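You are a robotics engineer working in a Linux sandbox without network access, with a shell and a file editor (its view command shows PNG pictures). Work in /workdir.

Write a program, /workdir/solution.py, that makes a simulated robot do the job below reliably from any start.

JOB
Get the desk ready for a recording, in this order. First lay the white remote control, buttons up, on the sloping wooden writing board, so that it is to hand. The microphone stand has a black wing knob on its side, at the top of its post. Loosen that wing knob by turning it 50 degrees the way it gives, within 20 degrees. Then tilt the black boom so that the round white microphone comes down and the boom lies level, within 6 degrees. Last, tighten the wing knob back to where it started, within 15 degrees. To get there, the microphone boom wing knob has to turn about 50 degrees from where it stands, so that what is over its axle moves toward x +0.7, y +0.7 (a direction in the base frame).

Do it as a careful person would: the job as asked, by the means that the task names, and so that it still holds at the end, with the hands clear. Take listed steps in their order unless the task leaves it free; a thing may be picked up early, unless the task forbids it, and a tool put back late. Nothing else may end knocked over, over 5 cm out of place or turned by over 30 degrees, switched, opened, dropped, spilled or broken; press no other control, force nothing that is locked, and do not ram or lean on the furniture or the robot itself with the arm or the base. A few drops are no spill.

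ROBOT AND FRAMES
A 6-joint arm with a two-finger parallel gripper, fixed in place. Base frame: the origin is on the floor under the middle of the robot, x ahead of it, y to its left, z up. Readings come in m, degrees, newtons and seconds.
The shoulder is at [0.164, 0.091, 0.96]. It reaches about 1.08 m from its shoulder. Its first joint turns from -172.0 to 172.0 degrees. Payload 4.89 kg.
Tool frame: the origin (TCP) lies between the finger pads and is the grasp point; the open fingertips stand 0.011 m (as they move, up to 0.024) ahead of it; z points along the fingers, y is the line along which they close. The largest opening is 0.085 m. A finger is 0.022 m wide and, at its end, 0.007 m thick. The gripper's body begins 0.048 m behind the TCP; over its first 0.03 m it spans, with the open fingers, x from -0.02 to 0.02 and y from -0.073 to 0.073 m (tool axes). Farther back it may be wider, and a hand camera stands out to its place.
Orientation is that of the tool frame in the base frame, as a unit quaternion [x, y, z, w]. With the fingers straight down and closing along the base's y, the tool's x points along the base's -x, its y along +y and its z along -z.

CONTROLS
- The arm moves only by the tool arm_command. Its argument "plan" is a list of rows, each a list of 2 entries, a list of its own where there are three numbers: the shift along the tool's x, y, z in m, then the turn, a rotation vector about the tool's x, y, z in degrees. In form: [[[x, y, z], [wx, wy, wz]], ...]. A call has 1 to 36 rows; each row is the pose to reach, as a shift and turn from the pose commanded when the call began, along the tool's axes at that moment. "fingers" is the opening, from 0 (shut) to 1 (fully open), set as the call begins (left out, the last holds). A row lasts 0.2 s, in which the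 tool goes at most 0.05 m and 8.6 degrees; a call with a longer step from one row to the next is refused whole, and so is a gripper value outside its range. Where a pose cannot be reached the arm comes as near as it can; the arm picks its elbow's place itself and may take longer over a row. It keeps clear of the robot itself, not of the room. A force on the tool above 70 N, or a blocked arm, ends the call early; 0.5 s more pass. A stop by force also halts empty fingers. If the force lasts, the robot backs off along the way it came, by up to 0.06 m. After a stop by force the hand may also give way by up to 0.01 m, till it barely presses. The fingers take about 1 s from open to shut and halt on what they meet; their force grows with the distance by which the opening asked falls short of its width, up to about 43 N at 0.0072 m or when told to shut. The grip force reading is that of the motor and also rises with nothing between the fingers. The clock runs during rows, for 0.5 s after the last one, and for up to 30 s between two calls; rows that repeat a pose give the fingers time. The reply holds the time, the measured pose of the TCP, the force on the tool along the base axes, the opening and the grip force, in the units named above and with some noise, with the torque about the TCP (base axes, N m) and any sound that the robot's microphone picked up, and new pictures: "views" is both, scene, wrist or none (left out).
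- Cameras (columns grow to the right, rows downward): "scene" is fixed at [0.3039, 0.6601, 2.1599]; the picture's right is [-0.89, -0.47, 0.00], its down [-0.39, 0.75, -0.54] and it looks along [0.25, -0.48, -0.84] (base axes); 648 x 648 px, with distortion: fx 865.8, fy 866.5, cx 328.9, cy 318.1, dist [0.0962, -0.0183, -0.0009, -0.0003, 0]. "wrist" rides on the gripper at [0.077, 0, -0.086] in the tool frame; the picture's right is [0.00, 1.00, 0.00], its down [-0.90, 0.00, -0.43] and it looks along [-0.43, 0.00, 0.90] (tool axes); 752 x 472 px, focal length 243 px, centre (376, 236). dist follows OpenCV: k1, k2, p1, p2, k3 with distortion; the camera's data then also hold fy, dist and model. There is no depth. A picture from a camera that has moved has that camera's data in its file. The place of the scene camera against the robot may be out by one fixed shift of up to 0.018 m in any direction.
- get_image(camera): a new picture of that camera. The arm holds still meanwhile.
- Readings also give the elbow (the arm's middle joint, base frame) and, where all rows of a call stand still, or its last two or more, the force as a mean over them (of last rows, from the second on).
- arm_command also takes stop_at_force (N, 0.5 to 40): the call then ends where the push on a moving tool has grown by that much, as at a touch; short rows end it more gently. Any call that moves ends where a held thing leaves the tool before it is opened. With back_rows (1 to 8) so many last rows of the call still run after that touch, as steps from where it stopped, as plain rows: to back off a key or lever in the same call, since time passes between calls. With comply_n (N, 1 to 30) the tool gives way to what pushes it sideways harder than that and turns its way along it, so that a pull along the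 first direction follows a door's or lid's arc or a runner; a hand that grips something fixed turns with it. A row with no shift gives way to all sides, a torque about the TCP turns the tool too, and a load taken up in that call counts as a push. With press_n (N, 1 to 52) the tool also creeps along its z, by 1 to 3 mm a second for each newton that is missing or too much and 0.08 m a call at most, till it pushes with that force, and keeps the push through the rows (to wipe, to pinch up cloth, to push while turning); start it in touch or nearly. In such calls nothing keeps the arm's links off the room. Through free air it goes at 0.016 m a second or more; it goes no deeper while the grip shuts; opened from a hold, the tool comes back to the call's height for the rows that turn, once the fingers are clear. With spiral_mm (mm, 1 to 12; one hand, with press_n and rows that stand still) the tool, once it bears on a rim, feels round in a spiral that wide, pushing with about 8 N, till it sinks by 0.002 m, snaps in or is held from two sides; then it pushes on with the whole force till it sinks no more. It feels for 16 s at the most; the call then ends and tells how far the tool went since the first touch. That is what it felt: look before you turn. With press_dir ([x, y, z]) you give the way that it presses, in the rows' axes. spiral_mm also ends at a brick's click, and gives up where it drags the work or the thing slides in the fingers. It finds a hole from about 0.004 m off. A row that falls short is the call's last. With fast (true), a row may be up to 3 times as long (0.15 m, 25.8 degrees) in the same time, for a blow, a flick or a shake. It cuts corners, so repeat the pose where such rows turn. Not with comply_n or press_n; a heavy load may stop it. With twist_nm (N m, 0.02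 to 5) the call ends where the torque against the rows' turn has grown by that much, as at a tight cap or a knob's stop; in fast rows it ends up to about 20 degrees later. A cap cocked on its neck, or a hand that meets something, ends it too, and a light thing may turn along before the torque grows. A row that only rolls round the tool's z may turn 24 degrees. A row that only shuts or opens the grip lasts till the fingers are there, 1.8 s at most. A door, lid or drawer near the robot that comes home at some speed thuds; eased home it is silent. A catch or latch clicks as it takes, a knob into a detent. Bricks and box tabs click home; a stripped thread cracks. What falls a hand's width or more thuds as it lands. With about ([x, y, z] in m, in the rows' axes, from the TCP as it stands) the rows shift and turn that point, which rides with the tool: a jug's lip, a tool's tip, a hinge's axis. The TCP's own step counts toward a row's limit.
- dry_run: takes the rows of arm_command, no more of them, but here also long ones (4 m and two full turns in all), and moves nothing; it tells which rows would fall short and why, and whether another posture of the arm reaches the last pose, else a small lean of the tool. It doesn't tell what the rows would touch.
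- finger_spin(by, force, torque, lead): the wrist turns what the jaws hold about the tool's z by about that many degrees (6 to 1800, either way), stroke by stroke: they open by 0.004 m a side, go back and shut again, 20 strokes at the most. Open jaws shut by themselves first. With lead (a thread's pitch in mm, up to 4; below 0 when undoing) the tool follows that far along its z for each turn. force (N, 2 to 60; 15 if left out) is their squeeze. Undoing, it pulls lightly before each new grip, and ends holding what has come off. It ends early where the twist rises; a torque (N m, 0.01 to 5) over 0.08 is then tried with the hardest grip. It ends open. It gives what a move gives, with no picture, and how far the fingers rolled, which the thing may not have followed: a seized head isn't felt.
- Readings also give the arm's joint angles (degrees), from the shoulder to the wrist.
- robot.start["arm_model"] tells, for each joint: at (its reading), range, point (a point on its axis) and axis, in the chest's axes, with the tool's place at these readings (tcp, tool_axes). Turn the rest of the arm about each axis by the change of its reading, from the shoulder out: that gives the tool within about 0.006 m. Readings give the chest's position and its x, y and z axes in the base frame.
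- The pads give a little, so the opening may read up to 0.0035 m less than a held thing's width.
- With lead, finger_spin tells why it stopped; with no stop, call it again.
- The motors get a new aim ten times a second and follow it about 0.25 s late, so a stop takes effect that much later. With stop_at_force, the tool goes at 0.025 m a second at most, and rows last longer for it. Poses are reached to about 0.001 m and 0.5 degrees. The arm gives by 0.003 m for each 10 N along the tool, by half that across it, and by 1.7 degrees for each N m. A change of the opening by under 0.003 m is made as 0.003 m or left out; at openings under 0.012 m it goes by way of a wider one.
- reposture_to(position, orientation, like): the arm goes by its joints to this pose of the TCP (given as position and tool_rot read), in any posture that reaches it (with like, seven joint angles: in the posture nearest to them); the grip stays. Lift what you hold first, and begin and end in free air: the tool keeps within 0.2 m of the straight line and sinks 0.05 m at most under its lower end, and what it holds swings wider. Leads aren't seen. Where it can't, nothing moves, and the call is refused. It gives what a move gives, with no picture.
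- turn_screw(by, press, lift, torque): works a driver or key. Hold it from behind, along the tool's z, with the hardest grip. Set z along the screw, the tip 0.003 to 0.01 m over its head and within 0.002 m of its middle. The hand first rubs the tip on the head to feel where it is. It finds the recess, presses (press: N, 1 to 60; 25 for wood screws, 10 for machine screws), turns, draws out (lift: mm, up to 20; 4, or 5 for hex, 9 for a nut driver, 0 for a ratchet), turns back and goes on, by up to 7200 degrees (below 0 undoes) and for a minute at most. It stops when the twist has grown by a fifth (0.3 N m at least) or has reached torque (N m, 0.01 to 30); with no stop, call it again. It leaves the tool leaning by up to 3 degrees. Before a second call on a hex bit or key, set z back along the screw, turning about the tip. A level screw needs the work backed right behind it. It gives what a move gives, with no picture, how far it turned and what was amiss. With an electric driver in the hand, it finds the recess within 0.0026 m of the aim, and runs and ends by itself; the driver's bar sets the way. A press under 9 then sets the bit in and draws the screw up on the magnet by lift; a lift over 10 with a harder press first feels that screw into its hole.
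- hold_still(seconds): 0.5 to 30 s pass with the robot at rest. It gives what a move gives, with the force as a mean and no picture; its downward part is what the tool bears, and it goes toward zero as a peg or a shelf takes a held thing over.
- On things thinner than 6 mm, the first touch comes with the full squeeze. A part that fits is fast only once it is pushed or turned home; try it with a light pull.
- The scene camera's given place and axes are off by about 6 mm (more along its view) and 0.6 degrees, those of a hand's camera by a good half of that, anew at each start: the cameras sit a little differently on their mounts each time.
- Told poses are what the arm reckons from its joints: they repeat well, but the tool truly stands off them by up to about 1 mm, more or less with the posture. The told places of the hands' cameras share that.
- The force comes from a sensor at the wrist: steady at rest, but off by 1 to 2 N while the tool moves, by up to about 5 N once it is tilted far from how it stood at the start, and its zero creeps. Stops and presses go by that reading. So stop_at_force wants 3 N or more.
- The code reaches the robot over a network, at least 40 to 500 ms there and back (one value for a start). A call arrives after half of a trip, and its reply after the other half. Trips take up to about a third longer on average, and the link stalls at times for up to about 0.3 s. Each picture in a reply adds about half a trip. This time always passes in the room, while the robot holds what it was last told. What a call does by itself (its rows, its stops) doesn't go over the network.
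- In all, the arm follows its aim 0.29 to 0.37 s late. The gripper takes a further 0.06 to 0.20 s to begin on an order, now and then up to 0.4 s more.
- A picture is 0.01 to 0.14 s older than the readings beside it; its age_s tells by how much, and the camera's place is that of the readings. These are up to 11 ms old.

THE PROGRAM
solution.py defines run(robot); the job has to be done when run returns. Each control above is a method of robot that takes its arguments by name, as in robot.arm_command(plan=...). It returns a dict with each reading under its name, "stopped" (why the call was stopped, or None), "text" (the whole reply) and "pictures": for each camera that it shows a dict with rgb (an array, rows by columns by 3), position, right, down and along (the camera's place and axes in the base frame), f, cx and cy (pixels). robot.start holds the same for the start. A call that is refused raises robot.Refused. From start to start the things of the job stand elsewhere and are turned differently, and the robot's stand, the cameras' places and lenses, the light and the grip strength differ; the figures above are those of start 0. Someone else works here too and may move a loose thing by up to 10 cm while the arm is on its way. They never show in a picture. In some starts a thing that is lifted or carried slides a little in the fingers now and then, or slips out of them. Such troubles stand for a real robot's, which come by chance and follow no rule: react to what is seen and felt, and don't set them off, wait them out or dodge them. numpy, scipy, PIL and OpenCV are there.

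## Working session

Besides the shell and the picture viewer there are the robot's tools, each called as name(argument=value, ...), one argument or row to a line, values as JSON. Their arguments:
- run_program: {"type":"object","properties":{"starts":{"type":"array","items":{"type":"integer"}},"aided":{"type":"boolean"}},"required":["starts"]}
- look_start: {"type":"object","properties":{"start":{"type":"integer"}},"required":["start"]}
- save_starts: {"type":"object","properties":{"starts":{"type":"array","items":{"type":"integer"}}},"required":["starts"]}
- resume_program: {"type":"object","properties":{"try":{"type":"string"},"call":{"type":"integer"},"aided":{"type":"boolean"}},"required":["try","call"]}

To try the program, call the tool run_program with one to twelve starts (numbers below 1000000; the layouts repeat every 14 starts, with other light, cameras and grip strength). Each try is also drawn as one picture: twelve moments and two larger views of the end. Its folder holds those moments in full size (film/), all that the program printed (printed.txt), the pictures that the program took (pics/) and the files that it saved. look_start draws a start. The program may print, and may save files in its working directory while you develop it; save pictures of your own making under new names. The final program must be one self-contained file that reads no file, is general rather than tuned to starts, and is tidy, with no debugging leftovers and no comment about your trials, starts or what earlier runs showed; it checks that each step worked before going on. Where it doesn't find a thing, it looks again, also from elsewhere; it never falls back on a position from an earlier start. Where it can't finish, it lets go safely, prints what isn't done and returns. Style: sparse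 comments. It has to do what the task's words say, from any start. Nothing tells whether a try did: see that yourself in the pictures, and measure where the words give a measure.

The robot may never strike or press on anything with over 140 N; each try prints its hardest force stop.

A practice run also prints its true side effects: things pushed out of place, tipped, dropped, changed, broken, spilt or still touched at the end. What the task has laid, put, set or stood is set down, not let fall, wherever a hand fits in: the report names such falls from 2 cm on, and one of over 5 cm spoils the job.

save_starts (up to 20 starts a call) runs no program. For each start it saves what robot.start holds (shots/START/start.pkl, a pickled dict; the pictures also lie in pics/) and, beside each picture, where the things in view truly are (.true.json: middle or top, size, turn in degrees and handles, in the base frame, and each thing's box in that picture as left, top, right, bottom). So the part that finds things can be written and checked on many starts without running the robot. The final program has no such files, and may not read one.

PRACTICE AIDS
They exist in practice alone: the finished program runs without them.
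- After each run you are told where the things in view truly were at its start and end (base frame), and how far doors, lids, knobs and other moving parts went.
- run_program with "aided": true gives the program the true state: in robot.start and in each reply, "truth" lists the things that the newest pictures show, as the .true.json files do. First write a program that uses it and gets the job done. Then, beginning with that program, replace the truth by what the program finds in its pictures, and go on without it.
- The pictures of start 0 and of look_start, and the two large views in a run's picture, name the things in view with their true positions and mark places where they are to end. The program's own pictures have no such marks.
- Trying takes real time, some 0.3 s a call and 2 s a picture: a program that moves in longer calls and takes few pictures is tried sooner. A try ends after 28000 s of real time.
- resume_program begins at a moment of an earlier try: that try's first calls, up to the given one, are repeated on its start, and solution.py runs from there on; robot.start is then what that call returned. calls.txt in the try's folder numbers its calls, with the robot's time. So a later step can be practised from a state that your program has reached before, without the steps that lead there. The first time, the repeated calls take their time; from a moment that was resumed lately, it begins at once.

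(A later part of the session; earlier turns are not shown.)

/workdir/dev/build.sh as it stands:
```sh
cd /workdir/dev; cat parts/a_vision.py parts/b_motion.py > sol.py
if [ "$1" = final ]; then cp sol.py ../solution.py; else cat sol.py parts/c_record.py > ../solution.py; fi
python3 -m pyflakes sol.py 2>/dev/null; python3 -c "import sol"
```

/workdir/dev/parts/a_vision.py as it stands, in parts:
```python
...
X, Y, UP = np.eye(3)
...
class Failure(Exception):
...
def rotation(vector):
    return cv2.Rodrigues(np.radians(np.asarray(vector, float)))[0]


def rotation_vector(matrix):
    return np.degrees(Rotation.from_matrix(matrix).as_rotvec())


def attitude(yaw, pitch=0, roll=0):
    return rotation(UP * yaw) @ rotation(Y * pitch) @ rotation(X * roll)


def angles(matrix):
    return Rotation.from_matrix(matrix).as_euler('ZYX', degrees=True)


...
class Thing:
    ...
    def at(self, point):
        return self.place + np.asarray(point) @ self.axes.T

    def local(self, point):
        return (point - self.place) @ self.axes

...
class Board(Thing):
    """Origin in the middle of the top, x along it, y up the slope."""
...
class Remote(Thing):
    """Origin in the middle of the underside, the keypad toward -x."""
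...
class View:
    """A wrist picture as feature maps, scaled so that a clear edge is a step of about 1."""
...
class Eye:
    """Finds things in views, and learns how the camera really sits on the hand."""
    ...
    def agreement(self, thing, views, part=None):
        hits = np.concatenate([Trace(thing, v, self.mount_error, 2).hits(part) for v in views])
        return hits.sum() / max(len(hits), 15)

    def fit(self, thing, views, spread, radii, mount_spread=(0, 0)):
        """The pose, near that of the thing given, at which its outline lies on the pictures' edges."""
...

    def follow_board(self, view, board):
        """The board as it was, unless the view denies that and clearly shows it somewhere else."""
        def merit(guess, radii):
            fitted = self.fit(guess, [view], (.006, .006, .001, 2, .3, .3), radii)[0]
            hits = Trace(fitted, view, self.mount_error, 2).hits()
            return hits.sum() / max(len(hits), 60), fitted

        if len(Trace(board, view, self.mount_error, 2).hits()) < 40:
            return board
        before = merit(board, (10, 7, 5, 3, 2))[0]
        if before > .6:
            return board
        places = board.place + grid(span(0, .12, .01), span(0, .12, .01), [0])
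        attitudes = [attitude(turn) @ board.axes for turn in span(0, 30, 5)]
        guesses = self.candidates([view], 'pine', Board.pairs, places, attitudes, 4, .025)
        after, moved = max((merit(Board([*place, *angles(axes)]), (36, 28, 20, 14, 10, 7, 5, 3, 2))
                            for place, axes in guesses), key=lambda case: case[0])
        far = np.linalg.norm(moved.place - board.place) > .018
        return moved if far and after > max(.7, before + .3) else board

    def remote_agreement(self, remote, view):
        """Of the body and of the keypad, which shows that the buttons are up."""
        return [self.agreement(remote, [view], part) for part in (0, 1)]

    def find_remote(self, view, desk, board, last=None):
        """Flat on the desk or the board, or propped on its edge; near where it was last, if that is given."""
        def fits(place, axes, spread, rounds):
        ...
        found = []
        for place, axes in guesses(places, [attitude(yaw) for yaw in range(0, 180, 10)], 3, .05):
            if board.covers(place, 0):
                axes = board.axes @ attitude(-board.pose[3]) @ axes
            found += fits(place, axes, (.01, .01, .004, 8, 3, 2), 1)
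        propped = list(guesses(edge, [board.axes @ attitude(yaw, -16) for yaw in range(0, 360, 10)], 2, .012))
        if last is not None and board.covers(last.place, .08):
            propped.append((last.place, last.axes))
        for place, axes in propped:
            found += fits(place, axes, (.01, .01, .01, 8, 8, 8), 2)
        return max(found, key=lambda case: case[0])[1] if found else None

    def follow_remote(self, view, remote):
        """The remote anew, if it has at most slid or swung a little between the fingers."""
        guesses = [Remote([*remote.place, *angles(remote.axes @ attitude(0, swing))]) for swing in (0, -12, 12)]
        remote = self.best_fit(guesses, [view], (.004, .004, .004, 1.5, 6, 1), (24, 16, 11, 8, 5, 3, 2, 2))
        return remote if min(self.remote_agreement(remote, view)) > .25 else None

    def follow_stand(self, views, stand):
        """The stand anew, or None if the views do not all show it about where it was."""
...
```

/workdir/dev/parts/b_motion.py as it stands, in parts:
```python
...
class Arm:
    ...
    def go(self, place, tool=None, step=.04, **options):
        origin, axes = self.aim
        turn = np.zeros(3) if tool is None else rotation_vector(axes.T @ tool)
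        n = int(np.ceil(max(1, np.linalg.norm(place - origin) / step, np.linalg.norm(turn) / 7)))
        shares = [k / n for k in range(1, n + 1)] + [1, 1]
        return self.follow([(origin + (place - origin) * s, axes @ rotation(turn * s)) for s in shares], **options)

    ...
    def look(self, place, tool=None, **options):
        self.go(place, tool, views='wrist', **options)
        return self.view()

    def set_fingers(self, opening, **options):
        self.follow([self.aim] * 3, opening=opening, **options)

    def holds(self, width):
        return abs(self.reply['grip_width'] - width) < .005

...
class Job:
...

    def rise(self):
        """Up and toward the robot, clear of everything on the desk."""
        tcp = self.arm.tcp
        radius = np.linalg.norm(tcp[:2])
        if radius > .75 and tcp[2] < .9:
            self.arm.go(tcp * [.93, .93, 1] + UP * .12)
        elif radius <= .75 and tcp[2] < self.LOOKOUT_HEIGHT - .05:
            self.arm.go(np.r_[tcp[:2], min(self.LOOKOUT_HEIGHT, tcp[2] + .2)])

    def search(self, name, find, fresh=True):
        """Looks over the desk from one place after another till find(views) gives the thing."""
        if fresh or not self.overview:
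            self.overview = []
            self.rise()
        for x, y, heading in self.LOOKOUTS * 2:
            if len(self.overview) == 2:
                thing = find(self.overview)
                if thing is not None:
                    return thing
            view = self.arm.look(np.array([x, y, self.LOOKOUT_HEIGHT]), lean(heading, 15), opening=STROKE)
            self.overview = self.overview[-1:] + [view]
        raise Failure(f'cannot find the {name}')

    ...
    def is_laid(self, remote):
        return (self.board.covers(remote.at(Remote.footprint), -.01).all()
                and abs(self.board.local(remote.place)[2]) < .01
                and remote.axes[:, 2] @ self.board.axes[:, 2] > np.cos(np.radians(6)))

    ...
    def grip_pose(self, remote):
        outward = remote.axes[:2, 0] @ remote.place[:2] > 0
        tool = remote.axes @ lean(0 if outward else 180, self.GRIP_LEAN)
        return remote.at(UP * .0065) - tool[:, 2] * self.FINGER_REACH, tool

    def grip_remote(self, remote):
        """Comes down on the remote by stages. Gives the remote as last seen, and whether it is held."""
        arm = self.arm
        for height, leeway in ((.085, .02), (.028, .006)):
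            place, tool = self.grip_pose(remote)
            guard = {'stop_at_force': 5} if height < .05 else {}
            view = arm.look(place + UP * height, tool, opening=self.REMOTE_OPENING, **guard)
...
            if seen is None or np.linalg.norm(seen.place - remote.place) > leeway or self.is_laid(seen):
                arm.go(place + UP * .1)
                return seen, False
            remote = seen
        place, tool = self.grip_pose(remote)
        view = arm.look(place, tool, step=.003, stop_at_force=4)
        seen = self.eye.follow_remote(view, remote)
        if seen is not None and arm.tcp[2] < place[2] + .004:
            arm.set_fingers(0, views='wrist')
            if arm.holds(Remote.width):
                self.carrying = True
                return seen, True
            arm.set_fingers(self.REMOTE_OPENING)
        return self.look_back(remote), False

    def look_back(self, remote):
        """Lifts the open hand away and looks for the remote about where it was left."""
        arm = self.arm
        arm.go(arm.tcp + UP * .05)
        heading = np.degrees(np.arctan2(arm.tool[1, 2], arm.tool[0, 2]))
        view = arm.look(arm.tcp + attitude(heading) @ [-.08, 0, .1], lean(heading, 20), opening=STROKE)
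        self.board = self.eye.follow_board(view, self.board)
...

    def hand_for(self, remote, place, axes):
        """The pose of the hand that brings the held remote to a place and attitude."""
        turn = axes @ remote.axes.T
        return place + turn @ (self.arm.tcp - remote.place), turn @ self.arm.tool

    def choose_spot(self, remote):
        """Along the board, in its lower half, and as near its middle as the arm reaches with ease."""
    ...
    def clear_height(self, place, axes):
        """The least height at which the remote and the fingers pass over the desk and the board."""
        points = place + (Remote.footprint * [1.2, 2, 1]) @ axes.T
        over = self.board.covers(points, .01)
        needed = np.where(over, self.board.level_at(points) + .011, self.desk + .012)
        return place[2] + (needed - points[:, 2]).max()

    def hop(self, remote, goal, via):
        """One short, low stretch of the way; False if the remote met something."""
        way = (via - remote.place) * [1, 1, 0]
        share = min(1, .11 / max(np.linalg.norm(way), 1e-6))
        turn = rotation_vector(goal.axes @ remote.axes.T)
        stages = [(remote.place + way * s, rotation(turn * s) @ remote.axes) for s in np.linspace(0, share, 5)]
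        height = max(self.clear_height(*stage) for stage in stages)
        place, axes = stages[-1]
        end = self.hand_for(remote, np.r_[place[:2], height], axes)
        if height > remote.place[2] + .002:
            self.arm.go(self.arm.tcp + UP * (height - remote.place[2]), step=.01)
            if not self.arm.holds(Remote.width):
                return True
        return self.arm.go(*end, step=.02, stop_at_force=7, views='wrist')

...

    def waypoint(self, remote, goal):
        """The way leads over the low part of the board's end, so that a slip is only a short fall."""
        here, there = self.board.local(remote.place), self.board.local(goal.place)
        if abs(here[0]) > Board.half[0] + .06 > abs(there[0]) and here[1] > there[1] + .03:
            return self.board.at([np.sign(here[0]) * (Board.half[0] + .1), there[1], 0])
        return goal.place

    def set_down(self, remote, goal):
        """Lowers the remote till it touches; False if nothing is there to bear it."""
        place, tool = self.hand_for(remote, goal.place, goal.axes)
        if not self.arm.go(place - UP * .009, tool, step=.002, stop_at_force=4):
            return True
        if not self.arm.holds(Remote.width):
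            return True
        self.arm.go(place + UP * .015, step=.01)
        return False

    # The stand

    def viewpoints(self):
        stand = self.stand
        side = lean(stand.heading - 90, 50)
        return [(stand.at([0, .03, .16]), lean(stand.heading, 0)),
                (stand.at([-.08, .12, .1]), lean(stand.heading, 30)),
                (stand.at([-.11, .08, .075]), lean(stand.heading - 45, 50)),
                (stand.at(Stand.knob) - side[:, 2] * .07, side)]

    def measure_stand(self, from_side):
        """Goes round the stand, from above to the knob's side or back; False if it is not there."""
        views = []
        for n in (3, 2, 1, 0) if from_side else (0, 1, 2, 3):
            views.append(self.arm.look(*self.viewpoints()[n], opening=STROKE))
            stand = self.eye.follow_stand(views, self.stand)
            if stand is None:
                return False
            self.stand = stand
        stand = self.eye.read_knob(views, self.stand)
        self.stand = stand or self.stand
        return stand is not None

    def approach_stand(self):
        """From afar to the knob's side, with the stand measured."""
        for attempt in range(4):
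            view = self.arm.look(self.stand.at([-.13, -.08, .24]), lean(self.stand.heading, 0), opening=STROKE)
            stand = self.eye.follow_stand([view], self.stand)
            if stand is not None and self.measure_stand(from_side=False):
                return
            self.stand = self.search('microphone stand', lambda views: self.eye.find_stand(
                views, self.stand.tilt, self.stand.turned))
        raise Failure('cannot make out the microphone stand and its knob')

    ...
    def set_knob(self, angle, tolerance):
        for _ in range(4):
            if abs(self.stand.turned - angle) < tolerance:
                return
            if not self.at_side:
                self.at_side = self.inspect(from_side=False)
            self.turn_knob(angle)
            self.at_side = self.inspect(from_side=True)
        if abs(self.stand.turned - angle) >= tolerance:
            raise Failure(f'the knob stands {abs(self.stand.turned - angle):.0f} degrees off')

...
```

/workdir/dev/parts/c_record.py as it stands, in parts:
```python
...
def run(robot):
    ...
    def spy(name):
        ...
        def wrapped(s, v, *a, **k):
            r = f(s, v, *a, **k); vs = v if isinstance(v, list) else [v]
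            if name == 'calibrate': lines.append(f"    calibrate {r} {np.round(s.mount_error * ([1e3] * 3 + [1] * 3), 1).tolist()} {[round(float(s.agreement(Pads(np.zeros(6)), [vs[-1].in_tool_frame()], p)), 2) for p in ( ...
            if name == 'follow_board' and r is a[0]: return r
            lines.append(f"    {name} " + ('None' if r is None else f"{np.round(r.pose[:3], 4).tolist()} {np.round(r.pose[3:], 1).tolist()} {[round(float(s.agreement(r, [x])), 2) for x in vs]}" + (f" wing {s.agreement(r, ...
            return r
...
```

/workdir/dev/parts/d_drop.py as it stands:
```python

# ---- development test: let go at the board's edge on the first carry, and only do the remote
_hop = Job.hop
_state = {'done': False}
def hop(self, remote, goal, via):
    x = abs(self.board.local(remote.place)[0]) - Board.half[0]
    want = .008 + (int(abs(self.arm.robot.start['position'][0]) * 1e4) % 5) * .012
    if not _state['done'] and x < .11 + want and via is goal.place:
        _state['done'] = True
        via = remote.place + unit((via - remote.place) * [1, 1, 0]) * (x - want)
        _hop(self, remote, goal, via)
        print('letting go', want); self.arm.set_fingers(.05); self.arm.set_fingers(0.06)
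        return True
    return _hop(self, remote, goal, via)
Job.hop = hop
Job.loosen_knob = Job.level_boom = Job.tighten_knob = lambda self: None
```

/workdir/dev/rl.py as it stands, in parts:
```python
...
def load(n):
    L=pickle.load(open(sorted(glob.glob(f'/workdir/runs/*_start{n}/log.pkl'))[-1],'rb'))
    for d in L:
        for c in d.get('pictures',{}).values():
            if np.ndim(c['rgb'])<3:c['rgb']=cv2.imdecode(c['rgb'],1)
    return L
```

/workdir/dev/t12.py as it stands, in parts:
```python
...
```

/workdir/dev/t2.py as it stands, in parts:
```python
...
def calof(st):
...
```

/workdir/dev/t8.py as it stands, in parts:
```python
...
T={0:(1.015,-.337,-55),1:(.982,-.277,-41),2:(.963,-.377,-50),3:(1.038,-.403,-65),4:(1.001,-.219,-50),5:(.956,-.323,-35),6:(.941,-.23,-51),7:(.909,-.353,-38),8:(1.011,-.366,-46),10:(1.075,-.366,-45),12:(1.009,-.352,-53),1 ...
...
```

```bash
cd /workdir/dev; python3 - <<'E'
s=open('parts/a_vision.py').read()
s=s.replace("""        for place, axes in propped:
            found += fits(place, axes, (.01, .01, .01, 8, 8, 8), 2)
""","""        for (place, axes), roll in itertools.product(propped, (0, -10, 10)):
            found += fits(place, axes @ attitude(0, 0, roll), (.01, .01, .01, 8, 8, 8), 2)
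""")
open('parts/a_vision.py','w').write(s)
s=open('parts/b_motion.py').read()
a=s.index("    def grip_remote(");b=s.index("    def look_back(")
s=s[:a]+'''    def grip_remote(self, remote):
        """Comes down on the remote by stages. Gives the remote as last seen, and whether it is held."""
        arm = self.arm
        for height, leeway, guard in ((.085, .02, {}), (.028, .007, {'stop_at_force': 5})):
            place, tool = self.grip_pose(remote)
            view = arm.look(place + remote.axes[:, 2] * height, tool, opening=self.REMOTE_OPENING, **guard)
            seen = self.eye.find_remote(view, self.desk, self.board, remote)
            if seen is None or np.linalg.norm(seen.place - remote.place) > leeway or self.is_laid(seen):
                arm.go(place + remote.axes[:, 2] * .1)
                return seen, False
            remote = seen
        place, tool = self.grip_pose(remote)
        arm.go(place, tool, step=.003, stop_at_force=4)
        if arm.tcp[2] < place[2] + .004:
            arm.set_fingers(0, views='wrist')
            seen = self.eye.follow_remote(arm.view(), remote)
            if seen is not None and arm.holds(Remote.width):
                self.carrying = True
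                return seen, True
            arm.set_fingers(self.REMOTE_OPENING)
        return self.look_back(remote), False

'''+s[b:]
s=s.replace("""        here, there = self.board.local(remote.place), self.board.local(goal.place)
        if abs(here[0]) > Board.half[0] + .06 > abs(there[0]) and here[1] > there[1] + .03:
            return self.board.at([np.sign(here[0]) * (Board.half[0] + .1), there[1], 0])
""","""        here, there = self.board.local(remote.place), self.board.local(goal.place)
        if abs(here[0]) > Board.half[0] + .06 > abs(there[0]) and here[1] > -.015:
            return self.board.at([np.sign(here[0]) * (Board.half[0] + .1), -.04, 0])
""")
open('parts/b_motion.py','w').write(s)
E
sh build.sh; python3 t12.py | grep -v search; cat parts/d_drop.py >> ../solution.py
```

```text
111 22 look_bac 0.5s [0.93, 0.89] [ 0.3  0.4 -1.6] [-74.8 -11.8  18.4]
111 23 grip_rem 0.6s [0.86, 0.4] [ 1.1 -4.  -3.9] [-73.5 -11.6  10.7]
111 25 grip_rem 0.6s [0.8, 0.39] [ 1.1 -4.8 -4.4] [-73.6 -12.4   8.8]
111 30 grip_rem 0.6s [0.83, 0.42] [ 0.4 -2.  -4.1] [-73.5 -13.5  13.2]
111 35 grip_rem 0.6s [0.77, 0.37] [ 0.5 -2.1 -1.3] [-72.9 -17.9   9.7]
119 17 look_bac 0.5s [1.0, 0.86] [-0.2 -1.   0. ] [-46.8 -14.9  13.2]
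119 18 grip_rem 0.6s [0.87, 0.99] [-0.1  0.1  1.2] [-46.9 -14.9  14.5]
119 19 grip_rem 0.6s [0.8, 0.95] [-0.  -0.1  1. ] [-46.9 -15.1  14.4]
119 21 grip_rem 0.6s [0.75, 0.48] [-0.3  0.5  2.9] [-47.4 -12.7  17.8]
119 26 grip_rem 0.6s [0.8, 0.85] [0.  0.2 1. ] [-47.2 -14.4  15.4]
119 27 grip_rem 0.7s [0.77, 0.76] [-0.3  0.5  1.4] [-47.3 -13.9  16.6]
114 20 look_bac 0.5s [0.67, 0.91] [ 1.8  0.  -1.3] [-71.8 -17.7  18.2]
114 21 grip_rem 0.6s [0.86, 1.0] [0.2 2.3 2.6] [-70.5 -12.2  21. ]
114 22 grip_rem 0.6s [0.73, 0.71] [0.4 0.1 0.5] [-70.8 -14.1  16.5]
114 27 grip_rem 0.6s [0.43, 0.45] [  6.2 -12.  -16.2] [-67.8  -1.9  -0.4]
114 28 grip_rem 0.7s [0.6, 0.88] [0.3 1.7 0.6] [-70.8 -11.4  19.3]
114 33 grip_rem 0.6s [0.64, 0.38] [-0.5  0.9 -1.6] [-71.7  -3.2  22.2]
```

run_program(
  starts=[111,119,114,122],
)

```text
start 111: the program ran to its end; ended at 124 s after 40 calls; force stops 0; side effects: none; picture: runs/011_start111/film.png
truly, at the start (base frame, m): white remote control middle [0.73, -0.051, 0.715], turned 72.0 degrees; wooden writing slope middle [0.996, -0.43, 0.741], turned -42.0 degrees; microphone boom wing knob middle [0.565, 0.249, 0.979], turned to 0.0 degrees (shut 0.0, open 90.0); microphone boom middle [0.603, 0.236, 1.013], turned to 25.0 degrees (shut 0.0, open 35.0); microphone boom swivel middle [0.585, 0.229, 0.977], turned to -0.0 degrees (shut 0.0, open 60.0); microphone lead loop middle [0.679, 0.371, 1.074]; microphone middle [0.738, 0.358, 1.117], turned to -0.0 degrees (shut 0.0, open 30.0); pop filter middle [0.776, 0.31, 1.127], turned to 0.0 degrees (shut 0.0, open 45.0); microphone back plug middle [0.699, 0.396, 1.103], turned -45.0 degrees; left speaker grille middle [0.803, 0.111, 0.849], turned -44.0 degrees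; microphone stand middle [0.607, 0.244, 0.834], turned -45.0 degrees
truly, at the end (base frame, m): white remote control middle [0.937, -0.457, 0.745], turned 48.0 degrees; wooden writing slope middle [0.996, -0.43, 0.741], turned -42.0 degrees; microphone boom wing knob middle [0.565, 0.249, 0.979], turned to 0.0 degrees (shut 0.0, open 90.0); microphone boom middle [0.603, 0.236, 1.013], turned to 25.0 degrees (shut 0.0, open 35.0); microphone boom swivel middle [0.585, 0.229, 0.977], turned to -0.0 degrees (shut 0.0, open 60.0); pop filter middle [0.776, 0.31, 1.127], turned to 0.0 degrees (shut 0.0, open 45.0); microphone middle [0.738, 0.358, 1.117], turned to -0.0 degrees (shut 0.0, open 30.0); microphone lead loop middle [0.679, 0.371, 1.074]; microphone back plug middle [0.699, 0.396, 1.103], turned -45.0 degrees
truly, parts that move: microphone boom wing knob turns from 0 (shut) to 90 (open) degrees: 0 at the start, 0 to 0 on the way, 0 at the end; microphone boom turns from 0 (shut) to 35 (open) degrees: 25 at the start, 25 to 25 on the way, 25 at the end; microphone boom swivel turns from 0 (shut) to 60 (open) degrees: -0 at the start, -0 to -0 on the way, -0 at the end; microphone turns from 0 (shut) to 30 (open) degrees: -0 at the start, -0 to -0 on the way, -0 at the end; pop filter turns from 0 (shut) to 45 (open) degrees: 0 at the start, 0 to 0 on the way, 0 at the end; white remote's mode button slides from 0 (shut) to 1 (open) mm: -0 at the start, -0 to -0 on the way, -0 at the end; white remote's warmer button slides from 0 (shut) to 1 (open) mm: -0 at the start, -0 to -0 on the way, -0 at the end; white remote's cooler button slides from 0 (shut) to 1 (open) mm: -0 at the start, -0 to -0 on the way, -0 at the end
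letting go 0.008
The remote lies on the board, the boom is level and the knob is tight.

start 119: the program ran to its end; ended at 98 s after 34 calls; force stops 0; side effects: none; picture: runs/011_start119/film.png
truly, at the start (base frame, m): white remote control middle [0.695, -0.016, 0.715], turned 72.0 degrees; wooden writing slope middle [0.909, -0.353, 0.741], turned -38.0 degrees; microphone boom wing knob middle [0.529, 0.285, 0.979], turned to 0.0 degrees (shut 0.0, open 90.0); microphone boom middle [0.568, 0.271, 1.013], turned to 25.0 degrees (shut 0.0, open 35.0)
truly, at the end (base frame, m): white remote control middle [0.875, -0.394, 0.746], turned 52.0 degrees; wooden writing slope middle [0.909, -0.353, 0.741], turned -38.0 degrees; microphone boom wing knob middle [0.529, 0.285, 0.979], turned to 0.0 degrees (shut 0.0, open 90.0); microphone boom middle [0.568, 0.271, 1.013], turned to 25.0 degrees (shut 0.0, open 35.0); microphone boom swivel middle [0.549, 0.265, 0.977], turned to -0.0 degrees (shut 0.0, open 60.0); pop filter middle [0.741, 0.346, 1.127], turned to 0.0 degrees (shut 0.0, open 45.0); microphone middle [0.703, 0.394, 1.117], turned to -0.0 degrees (shut 0.0, open 30.0); microphone lead loop middle [0.644, 0.406, 1.074]; microphone back plug middle [0.664, 0.431, 1.103], turned -45.0 degrees
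truly, parts that move: microphone boom wing knob turns from 0 (shut) to 90 (open) degrees: 0 at the start, 0 to 0 on the way, 0 at the end; microphone boom turns from 0 (shut) to 35 (open) degrees: 25 at the start, 25 to 25 on the way, 25 at the end; microphone boom swivel turns from 0 (shut) to 60 (open) degrees: -0 at the start, -0 to -0 on the way, -0 at the end; pop filter turns from 0 (shut) to 45 (open) degrees: 0 at the start, 0 to 0 on the way, 0 at the end; microphone turns from 0 (shut) to 30 (open) degrees: -0 at the start, -0 to -0 on the way, -0 at the end; white remote's mode button slides from 0 (shut) to 1 (open) mm: -0 at the start, -0 to -0 on the way, -0 at the end; white remote's warmer button slides from 0 (shut) to 1 (open) mm: -0 at the start, -0 to -0 on the way, -0 at the end; white remote's cooler button slides from 0 (shut) to 1 (open) mm: -0 at the start, -0 to -0 on the way, -0 at the end
letting go 0.032
The remote lies on the board, the boom is level and the knob is tight.

start 114: the program ran to its end; ended at 117 s after 43 calls; force stops 0; side effects: none; picture: runs/011_start114/film.png
truly, at the start (base frame, m): white remote control middle [0.73, -0.051, 0.715], turned 72.0 degrees; wooden writing slope middle [0.963, -0.377, 0.741], turned -50.0 degrees; microphone boom wing knob middle [0.565, 0.25, 0.979], turned to 0.0 degrees (shut 0.0, open 90.0); microphone boom middle [0.603, 0.236, 1.013], turned to 25.0 degrees (shut 0.0, open 35.0)
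truly, at the end (base frame, m): white remote control middle [0.966, -0.373, 0.756], turned 40.0 degrees; wooden writing slope middle [0.963, -0.377, 0.741], turned -50.0 degrees; microphone boom wing knob middle [0.565, 0.25, 0.979], turned to 0.0 degrees (shut 0.0, open 90.0); microphone boom middle [0.603, 0.236, 1.013], turned to 25.0 degrees (shut 0.0, open 35.0); microphone boom swivel middle [0.585, 0.229, 0.977], turned to -0.0 degrees (shut 0.0, open 60.0); pop filter middle [0.776, 0.31, 1.127], turned to 0.0 degrees (shut 0.0, open 45.0); microphone middle [0.738, 0.358, 1.117], turned to -0.0 degrees (shut 0.0, open 30.0); microphone lead loop middle [0.679, 0.371, 1.074]; microphone back plug middle [0.699, 0.396, 1.103], turned -45.0 degrees
truly, parts that move: microphone boom wing knob turns from 0 (shut) to 90 (open) degrees: 0 at the start, 0 to 0 on the way, 0 at the end; microphone boom turns from 0 (shut) to 35 (open) degrees: 25 at the start, 25 to 25 on the way, 25 at the end; microphone boom swivel turns from 0 (shut) to 60 (open) degrees: -0 at the start, -0 to -0 on the way, -0 at the end; pop filter turns from 0 (shut) to 45 (open) degrees: 0 at the start, 0 to 0 on the way, 0 at the end; microphone turns from 0 (shut) to 30 (open) degrees: -0 at the start, -0 to -0 on the way, -0 at the end; white remote's mode button slides from 0 (shut) to 1 (open) mm: -0 at the start, -0 to -0 on the way, -0 at the end; white remote's warmer button slides from 0 (shut) to 1 (open) mm: -0 at the start, -0 to -0 on the way, -0 at the end; white remote's cooler button slides from 0 (shut) to 1 (open) mm: -0 at the start, -0 to -0 on the way, -0 at the end
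letting go 0.008
The remote lies on the board, the boom is level and the knob is tight.

start 122: the program ran to its end; ended at 99 s after 39 calls; force stops 0; side effects: none; picture: runs/011_start122/film.png
truly, at the start (base frame, m): white remote control middle [0.801, 0.02, 0.715], turned 72.0 degrees; wooden writing slope middle [1.075, -0.366, 0.741], turned -45.0 degrees; microphone boom wing knob middle [0.635, 0.32, 0.979], turned to 0.0 degrees (shut 0.0, open 90.0); microphone boom middle [0.674, 0.307, 1.013], turned to 25.0 degrees (shut 0.0, open 35.0)
truly, at the end (base frame, m): white remote control middle [0.975, -0.366, 0.743], turned 46.0 degrees; wooden writing slope middle [1.075, -0.366, 0.741], turned -45.0 degrees; microphone boom wing knob middle [0.635, 0.32, 0.979], turned to 0.0 degrees (shut 0.0, open 90.0); microphone boom middle [0.674, 0.307, 1.013], turned to 25.0 degrees (shut 0.0, open 35.0); microphone boom swivel middle [0.656, 0.3, 0.977], turned to -0.0 degrees (shut 0.0, open 60.0)
truly, parts that move: microphone boom wing knob turns from 0 (shut) to 90 (open) degrees: 0 at the start, 0 to 0 on the way, 0 at the end; microphone boom turns from 0 (shut) to 35 (open) degrees: 25 at the start, 25 to 25 on the way, 25 at the end; microphone boom swivel turns from 0 (shut) to 60 (open) degrees: -0 at the start, -0 to -0 on the way, -0 at the end; white remote's mode button slides from 0 (shut) to 1 (open) mm: -0 at the start, -0 to -0 on the way, -0 at the end; white remote's warmer button slides from 0 (shut) to 1 (open) mm: -0 at the start, -0 to -0 on the way, -0 at the end; white remote's cooler button slides from 0 (shut) to 1 (open) mm: -0 at the start, -0 to -0 on the way, -0 at the end; white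 remote's on button slides from 0 (shut) to 1 (open) mm: -0 at the start, -0 to -0 on the way, -0 at the end; orange key fob's button slides from 0 (shut) to 4 (open) mm: -0 at the start, -0 to -0 on the way, -0 at the end
letting go 0.008
The remote lies on the board, the boom is level and the knob is tight.
```

```bash
cd /workdir/runs; for s in 114 111 122; do echo == $s; sed -n '/look_back/,$p' 011_start$s/lines.txt | cut -c1-140 | grep -v "dry\|rise"| head -42; done
```

```text
== 114
19 t64 look_back<lay_remote p[0.7796, -0.2331, 0.8322] F[-0.3, -0.1, -0.2] w0.0644 0.0   
20 t66 look_back<lay_remote p[0.7066, -0.2005, 0.9324] F[-0.2, -0.1, 0.3] w0.0851 0.2 PIC  
    find_remote [0.757, -0.227, 0.7246] [-75.6, -14.5, 16.0] [0.9]
21 t69 grip_remote<lay_remote p[0.7184, -0.2018, 0.8278] F[-1.0, 0.0, 1.0] w0.0644 0.1 PIC  
    find_remote [0.7565, -0.226, 0.7259] [-74.0, -12.4, 16.1] [0.84]
22 t73 grip_remote<lay_remote p[0.7369, -0.2118, 0.7771] F[-0.5, -0.3, 0.5] w0.0644 0.0 PIC  
    find_remote [0.7565, -0.2261, 0.726] [-73.9, -12.3, 15.7] [0.76]
23 t77 grip_remote<lay_remote p[0.7453, -0.215, 0.751] F[-1.2, 0.5, 1.2] w0.0644 0.1   
24 t80 set_fingers<grip_remote p[0.7452, -0.2148, 0.7506] F[-1.1, 0.4, 1.1] w0.0403 29.6 PIC  
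    follow_remote [0.7557, -0.2261, 0.7257] [-75.1, -12.5, 17.1] [0.64]
    follow_remote [0.7559, -0.2264, 0.7256] [-74.9, -12.6, 17.1] [0.66]
    follow_board [1.0862, -0.3933, 0.7492] [-49.9, 0.7, 10.3] [0.92]
25 t83 hop<hop p[0.7453, -0.2149, 0.7739] F[0.0, 0.6, 0.2] w0.0403 28.9   
26 t87 hop<hop p[0.8027, -0.2563, 0.7737] F[-0.3, 0.3, 0.4] w0.0403 29.3 PIC stopped in row 5: the force on the tool changed by as much a 
27 t89 carry<lay_remote p[0.8026, -0.2564, 0.794] F[-1.0, 0.0, -0.2] w0.0403 29.1   
28 t90 view<carry p[0.8026, -0.2564, 0.7939] F[-0.7, 0.3, 0.0] w0.0403 28.5 PIC  
    follow_remote [0.8131, -0.2644, 0.7682] [-66.8, -8.7, 14.6] [0.59]
29 t96 hop<hop p[0.8943, -0.3223, 0.7769] F[-1.8, -1.0, 2.9] w0.0403 29.0 PIC  
    follow_remote [0.9044, -0.3283, 0.7491] [-56.6, -2.7, 11.6] [0.68]
30 t101 hop<hop p[0.9591, -0.3694, 0.7782] F[-0.7, 0.0, 1.9] w0.0403 29.0 PIC  
    follow_remote [0.9691, -0.3737, 0.7494] [-49.7, 0.1, 10.9] [0.69]
31 t103 set_down<carry p[0.9589, -0.3687, 0.7775] F[-0.6, -0.4, 1.4] w0.0403 29.7  stopped in row 4: the force on the tool changed by as muc
32 t105 set_fingers<carry p[0.959, -0.3687, 0.7775] F[-0.3, 0.0, 0.7] w0.0644 0.1   
33 t107 look_back<lay_remote p[0.9592, -0.3687, 0.8268] F[0.2, 0.3, 0.4] w0.0644 0.0   
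34 t109 look_back<lay_remote p[0.8873, -0.3337, 0.9271] F[0.7, 0.2, 0.5] w0.0851 0.0 PIC  
    follow_board [0.9635, -0.3782, 0.748] [-49.8, 0.0, 10.2] [0.96]
    find_remote [0.966, -0.3723, 0.7516] [-49.6, 0.7, 9.9] [0.91]
35 t114 search<find_board_and_remote p[0.5991, -0.1707, 1.2801] F[-0.1, -0.2, 0.7] w0.0851 0.0 PIC  
36 t116 search<find_board_and_remote p[0.5299, 0.0797, 1.2793] F[0.0, -0.4, 0.0] w0.0851 0.0 PIC  
    find_board [0.9635, -0.3795, 0.7488] [310.1, 0.0, 10.6] [0.93, 0.82]
    find_remote [0.9681, -0.3743, 0.7503] [-49.9, -0.1, 10.8] [0.94]
== 111
21 t73 look_back<lay_remote p[0.7892, -0.3134, 0.8318] F[0.9, 0.4, -0.8] w0.064 0.1   
22 t76 look_back<lay_remote p[0.7122, -0.2893, 0.9318] F[1.0, 0.9, -0.1] w0.0852 0.0 PIC  
    find_remote [0.7753, -0.3037, 0.7243] [-67.5, -14.4, 17.6] [0.86]
23 t79 grip_remote<lay_remote p[0.7309, -0.2851, 0.8261] F[0.9, 2.5, -0.7] w0.064 0.1 PIC  
    find_remote [0.7737, -0.3028, 0.7263] [-66.5, -12.3, 16.7] [0.83]
24 t84 grip_remote<lay_remote p[0.7508, -0.2916, 0.7771] F[1.1, 2.6, 0.5] w0.064 0.1 PIC  
    find_remote [0.7738, -0.3029, 0.7263] [-66.8, -12.3, 17.3] [0.72]
25 t88 grip_remote<lay_remote p[0.7609, -0.2945, 0.7511] F[1.2, 3.2, -0.5] w0.064 0.1   
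26 t90 set_fingers<grip_remote p[0.7609, -0.2943, 0.7512] F[1.0, 2.4, -0.4] w0.0404 36.5 PIC  
    follow_remote [0.7732, -0.3024, 0.7266] [-66.5, -12.1, 16.9] [0.55]
    follow_remote [0.7732, -0.3024, 0.7266] [-66.4, -12.1, 16.7] [0.54]
27 t94 hop<hop p[0.7609, -0.2947, 0.7855] F[1.8, 2.1, -1.5] w0.0404 36.1   
28 t99 hop<hop p[0.8422, -0.3732, 0.7866] F[0.8, 2.0, -1.7] w0.0404 37.2 PIC  
    follow_remote [0.8531, -0.3777, 0.7605] [-54.7, -6.6, 13.2] [0.53]
29 t106 hop<hop p[0.9257, -0.4506, 0.7889] F[1.8, 0.6, -1.0] w0.0404 36.5 PIC  
    follow_remote [0.936, -0.4534, 0.7604] [-43.4, -1.7, 10.7] [0.63]
30 t110 set_down<carry p[0.9297, -0.455, 0.7657] F[1.4, 0.8, -0.9] w0.0404 36.7  stopped in row 15: the force on the tool changed by as much
31 t112 set_fingers<carry p[0.9295, -0.4545, 0.7658] F[2.1, 1.8, -0.5] w0.064 0.0   
32 t114 look_back<lay_remote p[0.9298, -0.4546, 0.8157] F[0.7, 0.5, -0.6] w0.064 0.0   
33 t116 look_back<lay_remote p[0.8519, -0.4361, 0.9154] F[1.5, 0.8, -0.7] w0.0852 0.1 PIC  
    find_remote [0.9367, -0.4561, 0.7386] [-42.1, 0.2, 9.9] [0.85]
34 t121 search<find_board_and_remote p[0.5984, -0.1714, 1.2813] F[1.1, -0.7, 0.0] w0.0852 0.1 PIC  
35 t124 search<find_board_and_remote p[0.5292, 0.08, 1.2813] F[1.6, 0.4, -0.4] w0.0852 0.1 PIC  
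    find_board [0.9953, -0.4316, 0.7483] [318.1, 0.3, 10.0] [0.82, 0.83]
    find_remote [0.9353, -0.4546, 0.7375] [-41.6, 0.8, 10.2] [0.69]
== 122
16 t54 look_back<lay_remote p[0.8728, -0.2395, 0.8314] F[0.3, 0.0, -0.2] w0.064 0.0   
17 t56 look_back<lay_remote p[0.7981, -0.2116, 0.9315] F[0.5, -0.5, 0.2] w0.0852 0.0 PIC  
    find_remote [0.8488, -0.2345, 0.7225] [-77.8, -9.9, 16.4] [0.97]
18 t60 grip_remote<lay_remote p[0.8115, -0.2159, 0.8289] F[0.3, -0.3, 0.0] w0.064 0.0 PIC  
    find_remote [0.8493, -0.2347, 0.7228] [-77.6, -9.7, 17.7] [0.93]
19 t64 grip_remote<lay_remote p[0.8291, -0.2222, 0.7734] F[0.2, -0.5, -0.1] w0.064 0.0 PIC  
    find_remote [0.8497, -0.2349, 0.7224] [-77.5, -10.2, 17.5] [0.81]
20 t68 grip_remote<lay_remote p[0.839, -0.2253, 0.7482] F[0.0, -0.2, 0.1] w0.064 0.0   
21 t70 set_fingers<grip_remote p[0.8391, -0.225, 0.7484] F[0.4, 0.0, 0.5] w0.0404 30.0 PIC  
    follow_remote [0.8496, -0.2347, 0.7231] [-79.1, -9.6, 19.0] [0.63]
    follow_remote [0.8496, -0.2346, 0.7232] [-79.0, -9.5, 19.2] [0.62]
22 t73 hop<hop p[0.8391, -0.2249, 0.7824] F[0.9, -0.2, -1.0] w0.0404 30.5   
23 t78 hop<hop p[0.9158, -0.3088, 0.7851] F[0.3, 0.2, -0.5] w0.0404 30.2 PIC  
    follow_remote [0.9255, -0.3134, 0.7584] [-58.2, -4.3, 13.0] [0.67]
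24 t83 hop<hop p[0.9698, -0.3627, 0.784] F[0.2, 0.0, -0.3] w0.0404 30.1 PIC  
    follow_remote [0.9794, -0.3657, 0.7552] [-45.3, -0.5, 10.5] [0.67]
25 t86 set_down<carry p[0.9685, -0.3629, 0.7633] F[0.3, 0.1, 1.7] w0.0404 30.4  stopped in row 13: the force on the tool changed by as much 
26 t88 set_fingers<carry p[0.9677, -0.3624, 0.7635] F[0.7, -0.1, 0.6] w0.064 0.1   
27 t90 look_back<lay_remote p[0.9679, -0.3625, 0.8138] F[0.1, -0.5, 0.1] w0.0643 0.0   
28 t92 look_back<lay_remote p[0.8936, -0.3324, 0.9133] F[0.9, -0.5, -0.2] w0.0852 0.1 PIC  
    find_remote [0.9756, -0.3639, 0.7353] [-44.3, 0.5, 9.6] [0.91]
29 t96 search<find_board_and_remote p[0.6007, -0.172, 1.2818] F[0.1, -0.6, 0.4] w0.0852 0.0 PIC  
30 t99 search<find_board_and_remote p[0.5301, 0.08, 1.2779] F[0.5, -0.4, 1.1] w0.0852 0.2 PIC  
    find_board [1.0751, -0.3653, 0.7488] [314.6, 0.2, 10.1] [0.94, 0.84]
    find_remote [0.9748, -0.361, 0.7371] [-44.2, 0.6, 10.1] [0.95]
```

```bash
cd /workdir/dev; python3 - <<'E'
s=open('parts/a_vision.py').read()
a=s.index("    def follow_board(");b=s.index("    def remote_agreement(")
s=s[:a]+'''    def sees_board(self, view, board):
        board = self.fit(board, [view], (.004, .004, .001, 1, .3, .3), (10, 7, 5, 3, 2))[0]
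        return self.agreement(board, [view]) > .55

'''+s[b:]
open('parts/a_vision.py','w').write(s)
s=open('parts/b_motion.py').read()
a=s.index("    def rise(");b=s.index("    def search(")
s=s[:a]+'''    def rise(self):
        """Up, and from far out also toward the robot, clear of everything on the desk."""
        tcp = self.arm.tcp
        if np.linalg.norm(tcp[:2]) > .75 and tcp[2] < .9:
            self.arm.go(tcp * [.93, .93, 1] + UP * .12)
        elif tcp[2] < self.LOOKOUT_HEIGHT - .05:
            self.arm.go(np.r_[tcp[:2], min(self.LOOKOUT_HEIGHT, tcp[2] + .2)])

'''+s[b:]
s=s.replace('''        self.board = self.eye.follow_board(view, self.board)
        return self.eye.find_remote(view, self.desk, self.board, remote)
''','''        if not self.eye.sees_board(view, self.board):
            return None
        return self.eye.find_remote(view, self.desk, self.board, remote)
''')
a=s.index("    def hop(");b=s.index("    # The stand")
s=s[:a]+'''    def waypoint(self, remote, goal):
        """The way leads over the lower half of the board's end, where the remote need not be lifted far."""
        here, there = self.board.local(remote.place), self.board.local(goal.place)
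        if abs(here[0]) > Board.half[0] + .06 > abs(there[0]) and here[1] > -.015:
            return self.board.at([np.sign(here[0]) * (Board.half[0] + .1), -.04, 0])
        return goal.place

    def hop(self, remote, goal, spare):
        """One short, low stretch of the way; False if the remote met something."""
        way = (self.waypoint(remote, goal) - remote.place) * [1, 1, 0]
        share = min(1, .11 / max(np.linalg.norm(way), 1e-6))
        turn = rotation_vector(goal.axes @ remote.axes.T)
        stages = [(remote.place + way * s, rotation(turn * s) @ remote.axes) for s in np.linspace(0, share, 5)]
        height = max(self.clear_height(*stage) for stage in stages) + spare
        place, axes = stages[-1]
        end = self.hand_for(remote, np.r_[place[:2], height], axes)
        if height > remote.place[2] + .002:
            self.arm.go(self.arm.tcp + UP * (height - remote.place[2]), step=.01)
            if not self.arm.holds(Remote.width):
                return True
        return self.arm.go(*end, step=.02, stop_at_force=7, views='wrist')

    def set_down(self, remote, goal):
        """Lowers the remote till it rests on something; False if nothing is there to bear it."""
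        arm = self.arm
        place, tool = self.hand_for(remote, goal.place, goal.axes)
        depth, touched = .009, np.inf
        for _ in range(6):
            free = arm.go(place - UP * depth, tool, step=.002, stop_at_force=4)
            if not arm.holds(Remote.width):
                return True
            if not free:
                if abs(arm.tcp[2] - place[2]) < .006 or arm.tcp[2] > touched - .002:
                    return True
                touched = arm.tcp[2]
            elif goal.place[2] - depth < self.desk - .008:
                break
            else:
                depth = goal.place[2] - self.desk + .009
        arm.go(place + UP * .015, step=.01)
        return False

    def carry(self, remote):
        """Takes the held remote onto the board, or else back to where it lay, and lets go there."""
        arm, source = self.arm, remote
        goal, spare = self.choose_spot(remote), 0
        for hops in range(24):
            if not arm.holds(Remote.width):
                break
            expected = remote.at(Remote.footprint)
            remote = self.eye.follow_remote(arm.view(), remote) or remote
            if hops >= 12:
                goal = source
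            if goal is not source and np.abs(remote.at(Remote.footprint) - expected).max() > .006:
                goal = self.choose_spot(remote)
            tcp, tool = arm.tcp, arm.tool
            if np.linalg.norm((goal.place - remote.place)[:2]) > .008:
                if not self.hop(remote, goal, spare):
                    spare = min(spare + .015, .045)
            elif self.set_down(remote, goal):
                break
            else:
                goal = source
            turn = arm.tool @ tool.T
            remote = Remote([*arm.tcp + turn @ (remote.place - tcp), *angles(turn @ remote.axes)])
        else:
            raise Failure('found no place to set the remote down')
        arm.set_fingers(self.REMOTE_OPENING)
        self.carrying = False
        return remote

'''+s[b:]
s=s.replace('''            stand = self.eye.follow_stand([view], self.stand)
            if stand is not None and self.measure_stand(from_side=False):
                return
''','''            if self.eye.follow_stand([view], self.stand) and self.measure_stand(from_side=False):
                return
''').replace("for attempt in range(4):","for _ in range(4):")
open('parts/b_motion.py','w').write(s)
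s=open('parts/c_record.py').read()
s=s.replace("if name == 'follow_board' and r is a[0]: return r","if name == 'sees_board': lines.append(f'    sees_board {r}'); return r").replace("'follow_board'","'sees_board'")
open('parts/c_record.py','w').write(s)
E
sh build.sh; cat > t13.py <<'E'
import sol,rl,re,glob,numpy as np,sys
from t2 import calof
from t8 import T
def one(st):
    rng=np.random.default_rng(st)
    L=rl.load(st);E=sol.Eye();E.mount_error,t=calof(st);tr=T[st%14]
    true=sol.Board([tr[0]+.003,tr[1]-.003,.7485,tr[2],0,10]);out=f'{st}'
    for d in L:
      if d.get('pictures') and d['tag'].startswith('look_back'):
        v=sol.View(d);sc=lambda b:round(float(E.agreement(E.fit(b,[v],(.004,.004,.001,1,.3,.3),(10,7,5,3,2))[0],[v])),2)
        M=[]
        for k in range(12):
            t=rng.uniform(0,6.3);r=rng.uniform(.04,.1);M.append(sc(sol.Board(true.pose+[r*np.cos(t),r*np.sin(t),0,rng.uniform(-5,5),0,0])))
        out+=f' true {sc(true)} moved max {max(M)};'
    return out
if __name__=='__main__':
    from multiprocessing import Pool
    print(' | '.join(Pool(2).map(one,[int(a) for a in sys.argv[1:]])))
E
python3 t13.py $(seq 102 107) $(seq 109 120) 122
```

```text
102 true 1.0 moved max 0.12; | 103 true 0.99 moved max 0.17; | 104 true 0.95 moved max 0.55; | 105 true 0.59 moved max 0.71; | 106 true 0.96 moved max 0.4; | 107 true 0.94 moved max 0.26; | 109 true 0.99 moved max 0.65; | 110 true 0.92 moved max 0.67; true 0.97 moved max 0.25; | 111 true 0.65 moved max 0.47; true 0.91 moved max 0.6; | 112 true 1.0 moved max 0.55; | 113 true 0.97 moved max 0.33; | 114 true 0.74 moved max 0.32; true 0.96 moved max 0.6; | 115 true 0.98 moved max 0.25; | 116 true 1.0 moved max 0.69; true 1.0 moved max 0.55; | 117 true 0.67 moved max 0.77; | 118 true 0.97 moved max 0.54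; | 119 true 0.82 moved max 0.49; true 0.99 moved max 0.11; | 120 true 0.99 moved max 0.77; | 122 true 0.71 moved max 0.41; true 0.98 moved max 0.45;
```

```bash
cd /workdir/dev; sed -i 's/return self.agreement(board, \[view\]) > .55/return self.agreement(board, [view]) > .8/' parts/a_vision.py; sh build.sh; grep -n "> .8$" sol.py
```

```text
409:        return self.agreement(board, [view]) > .8
```

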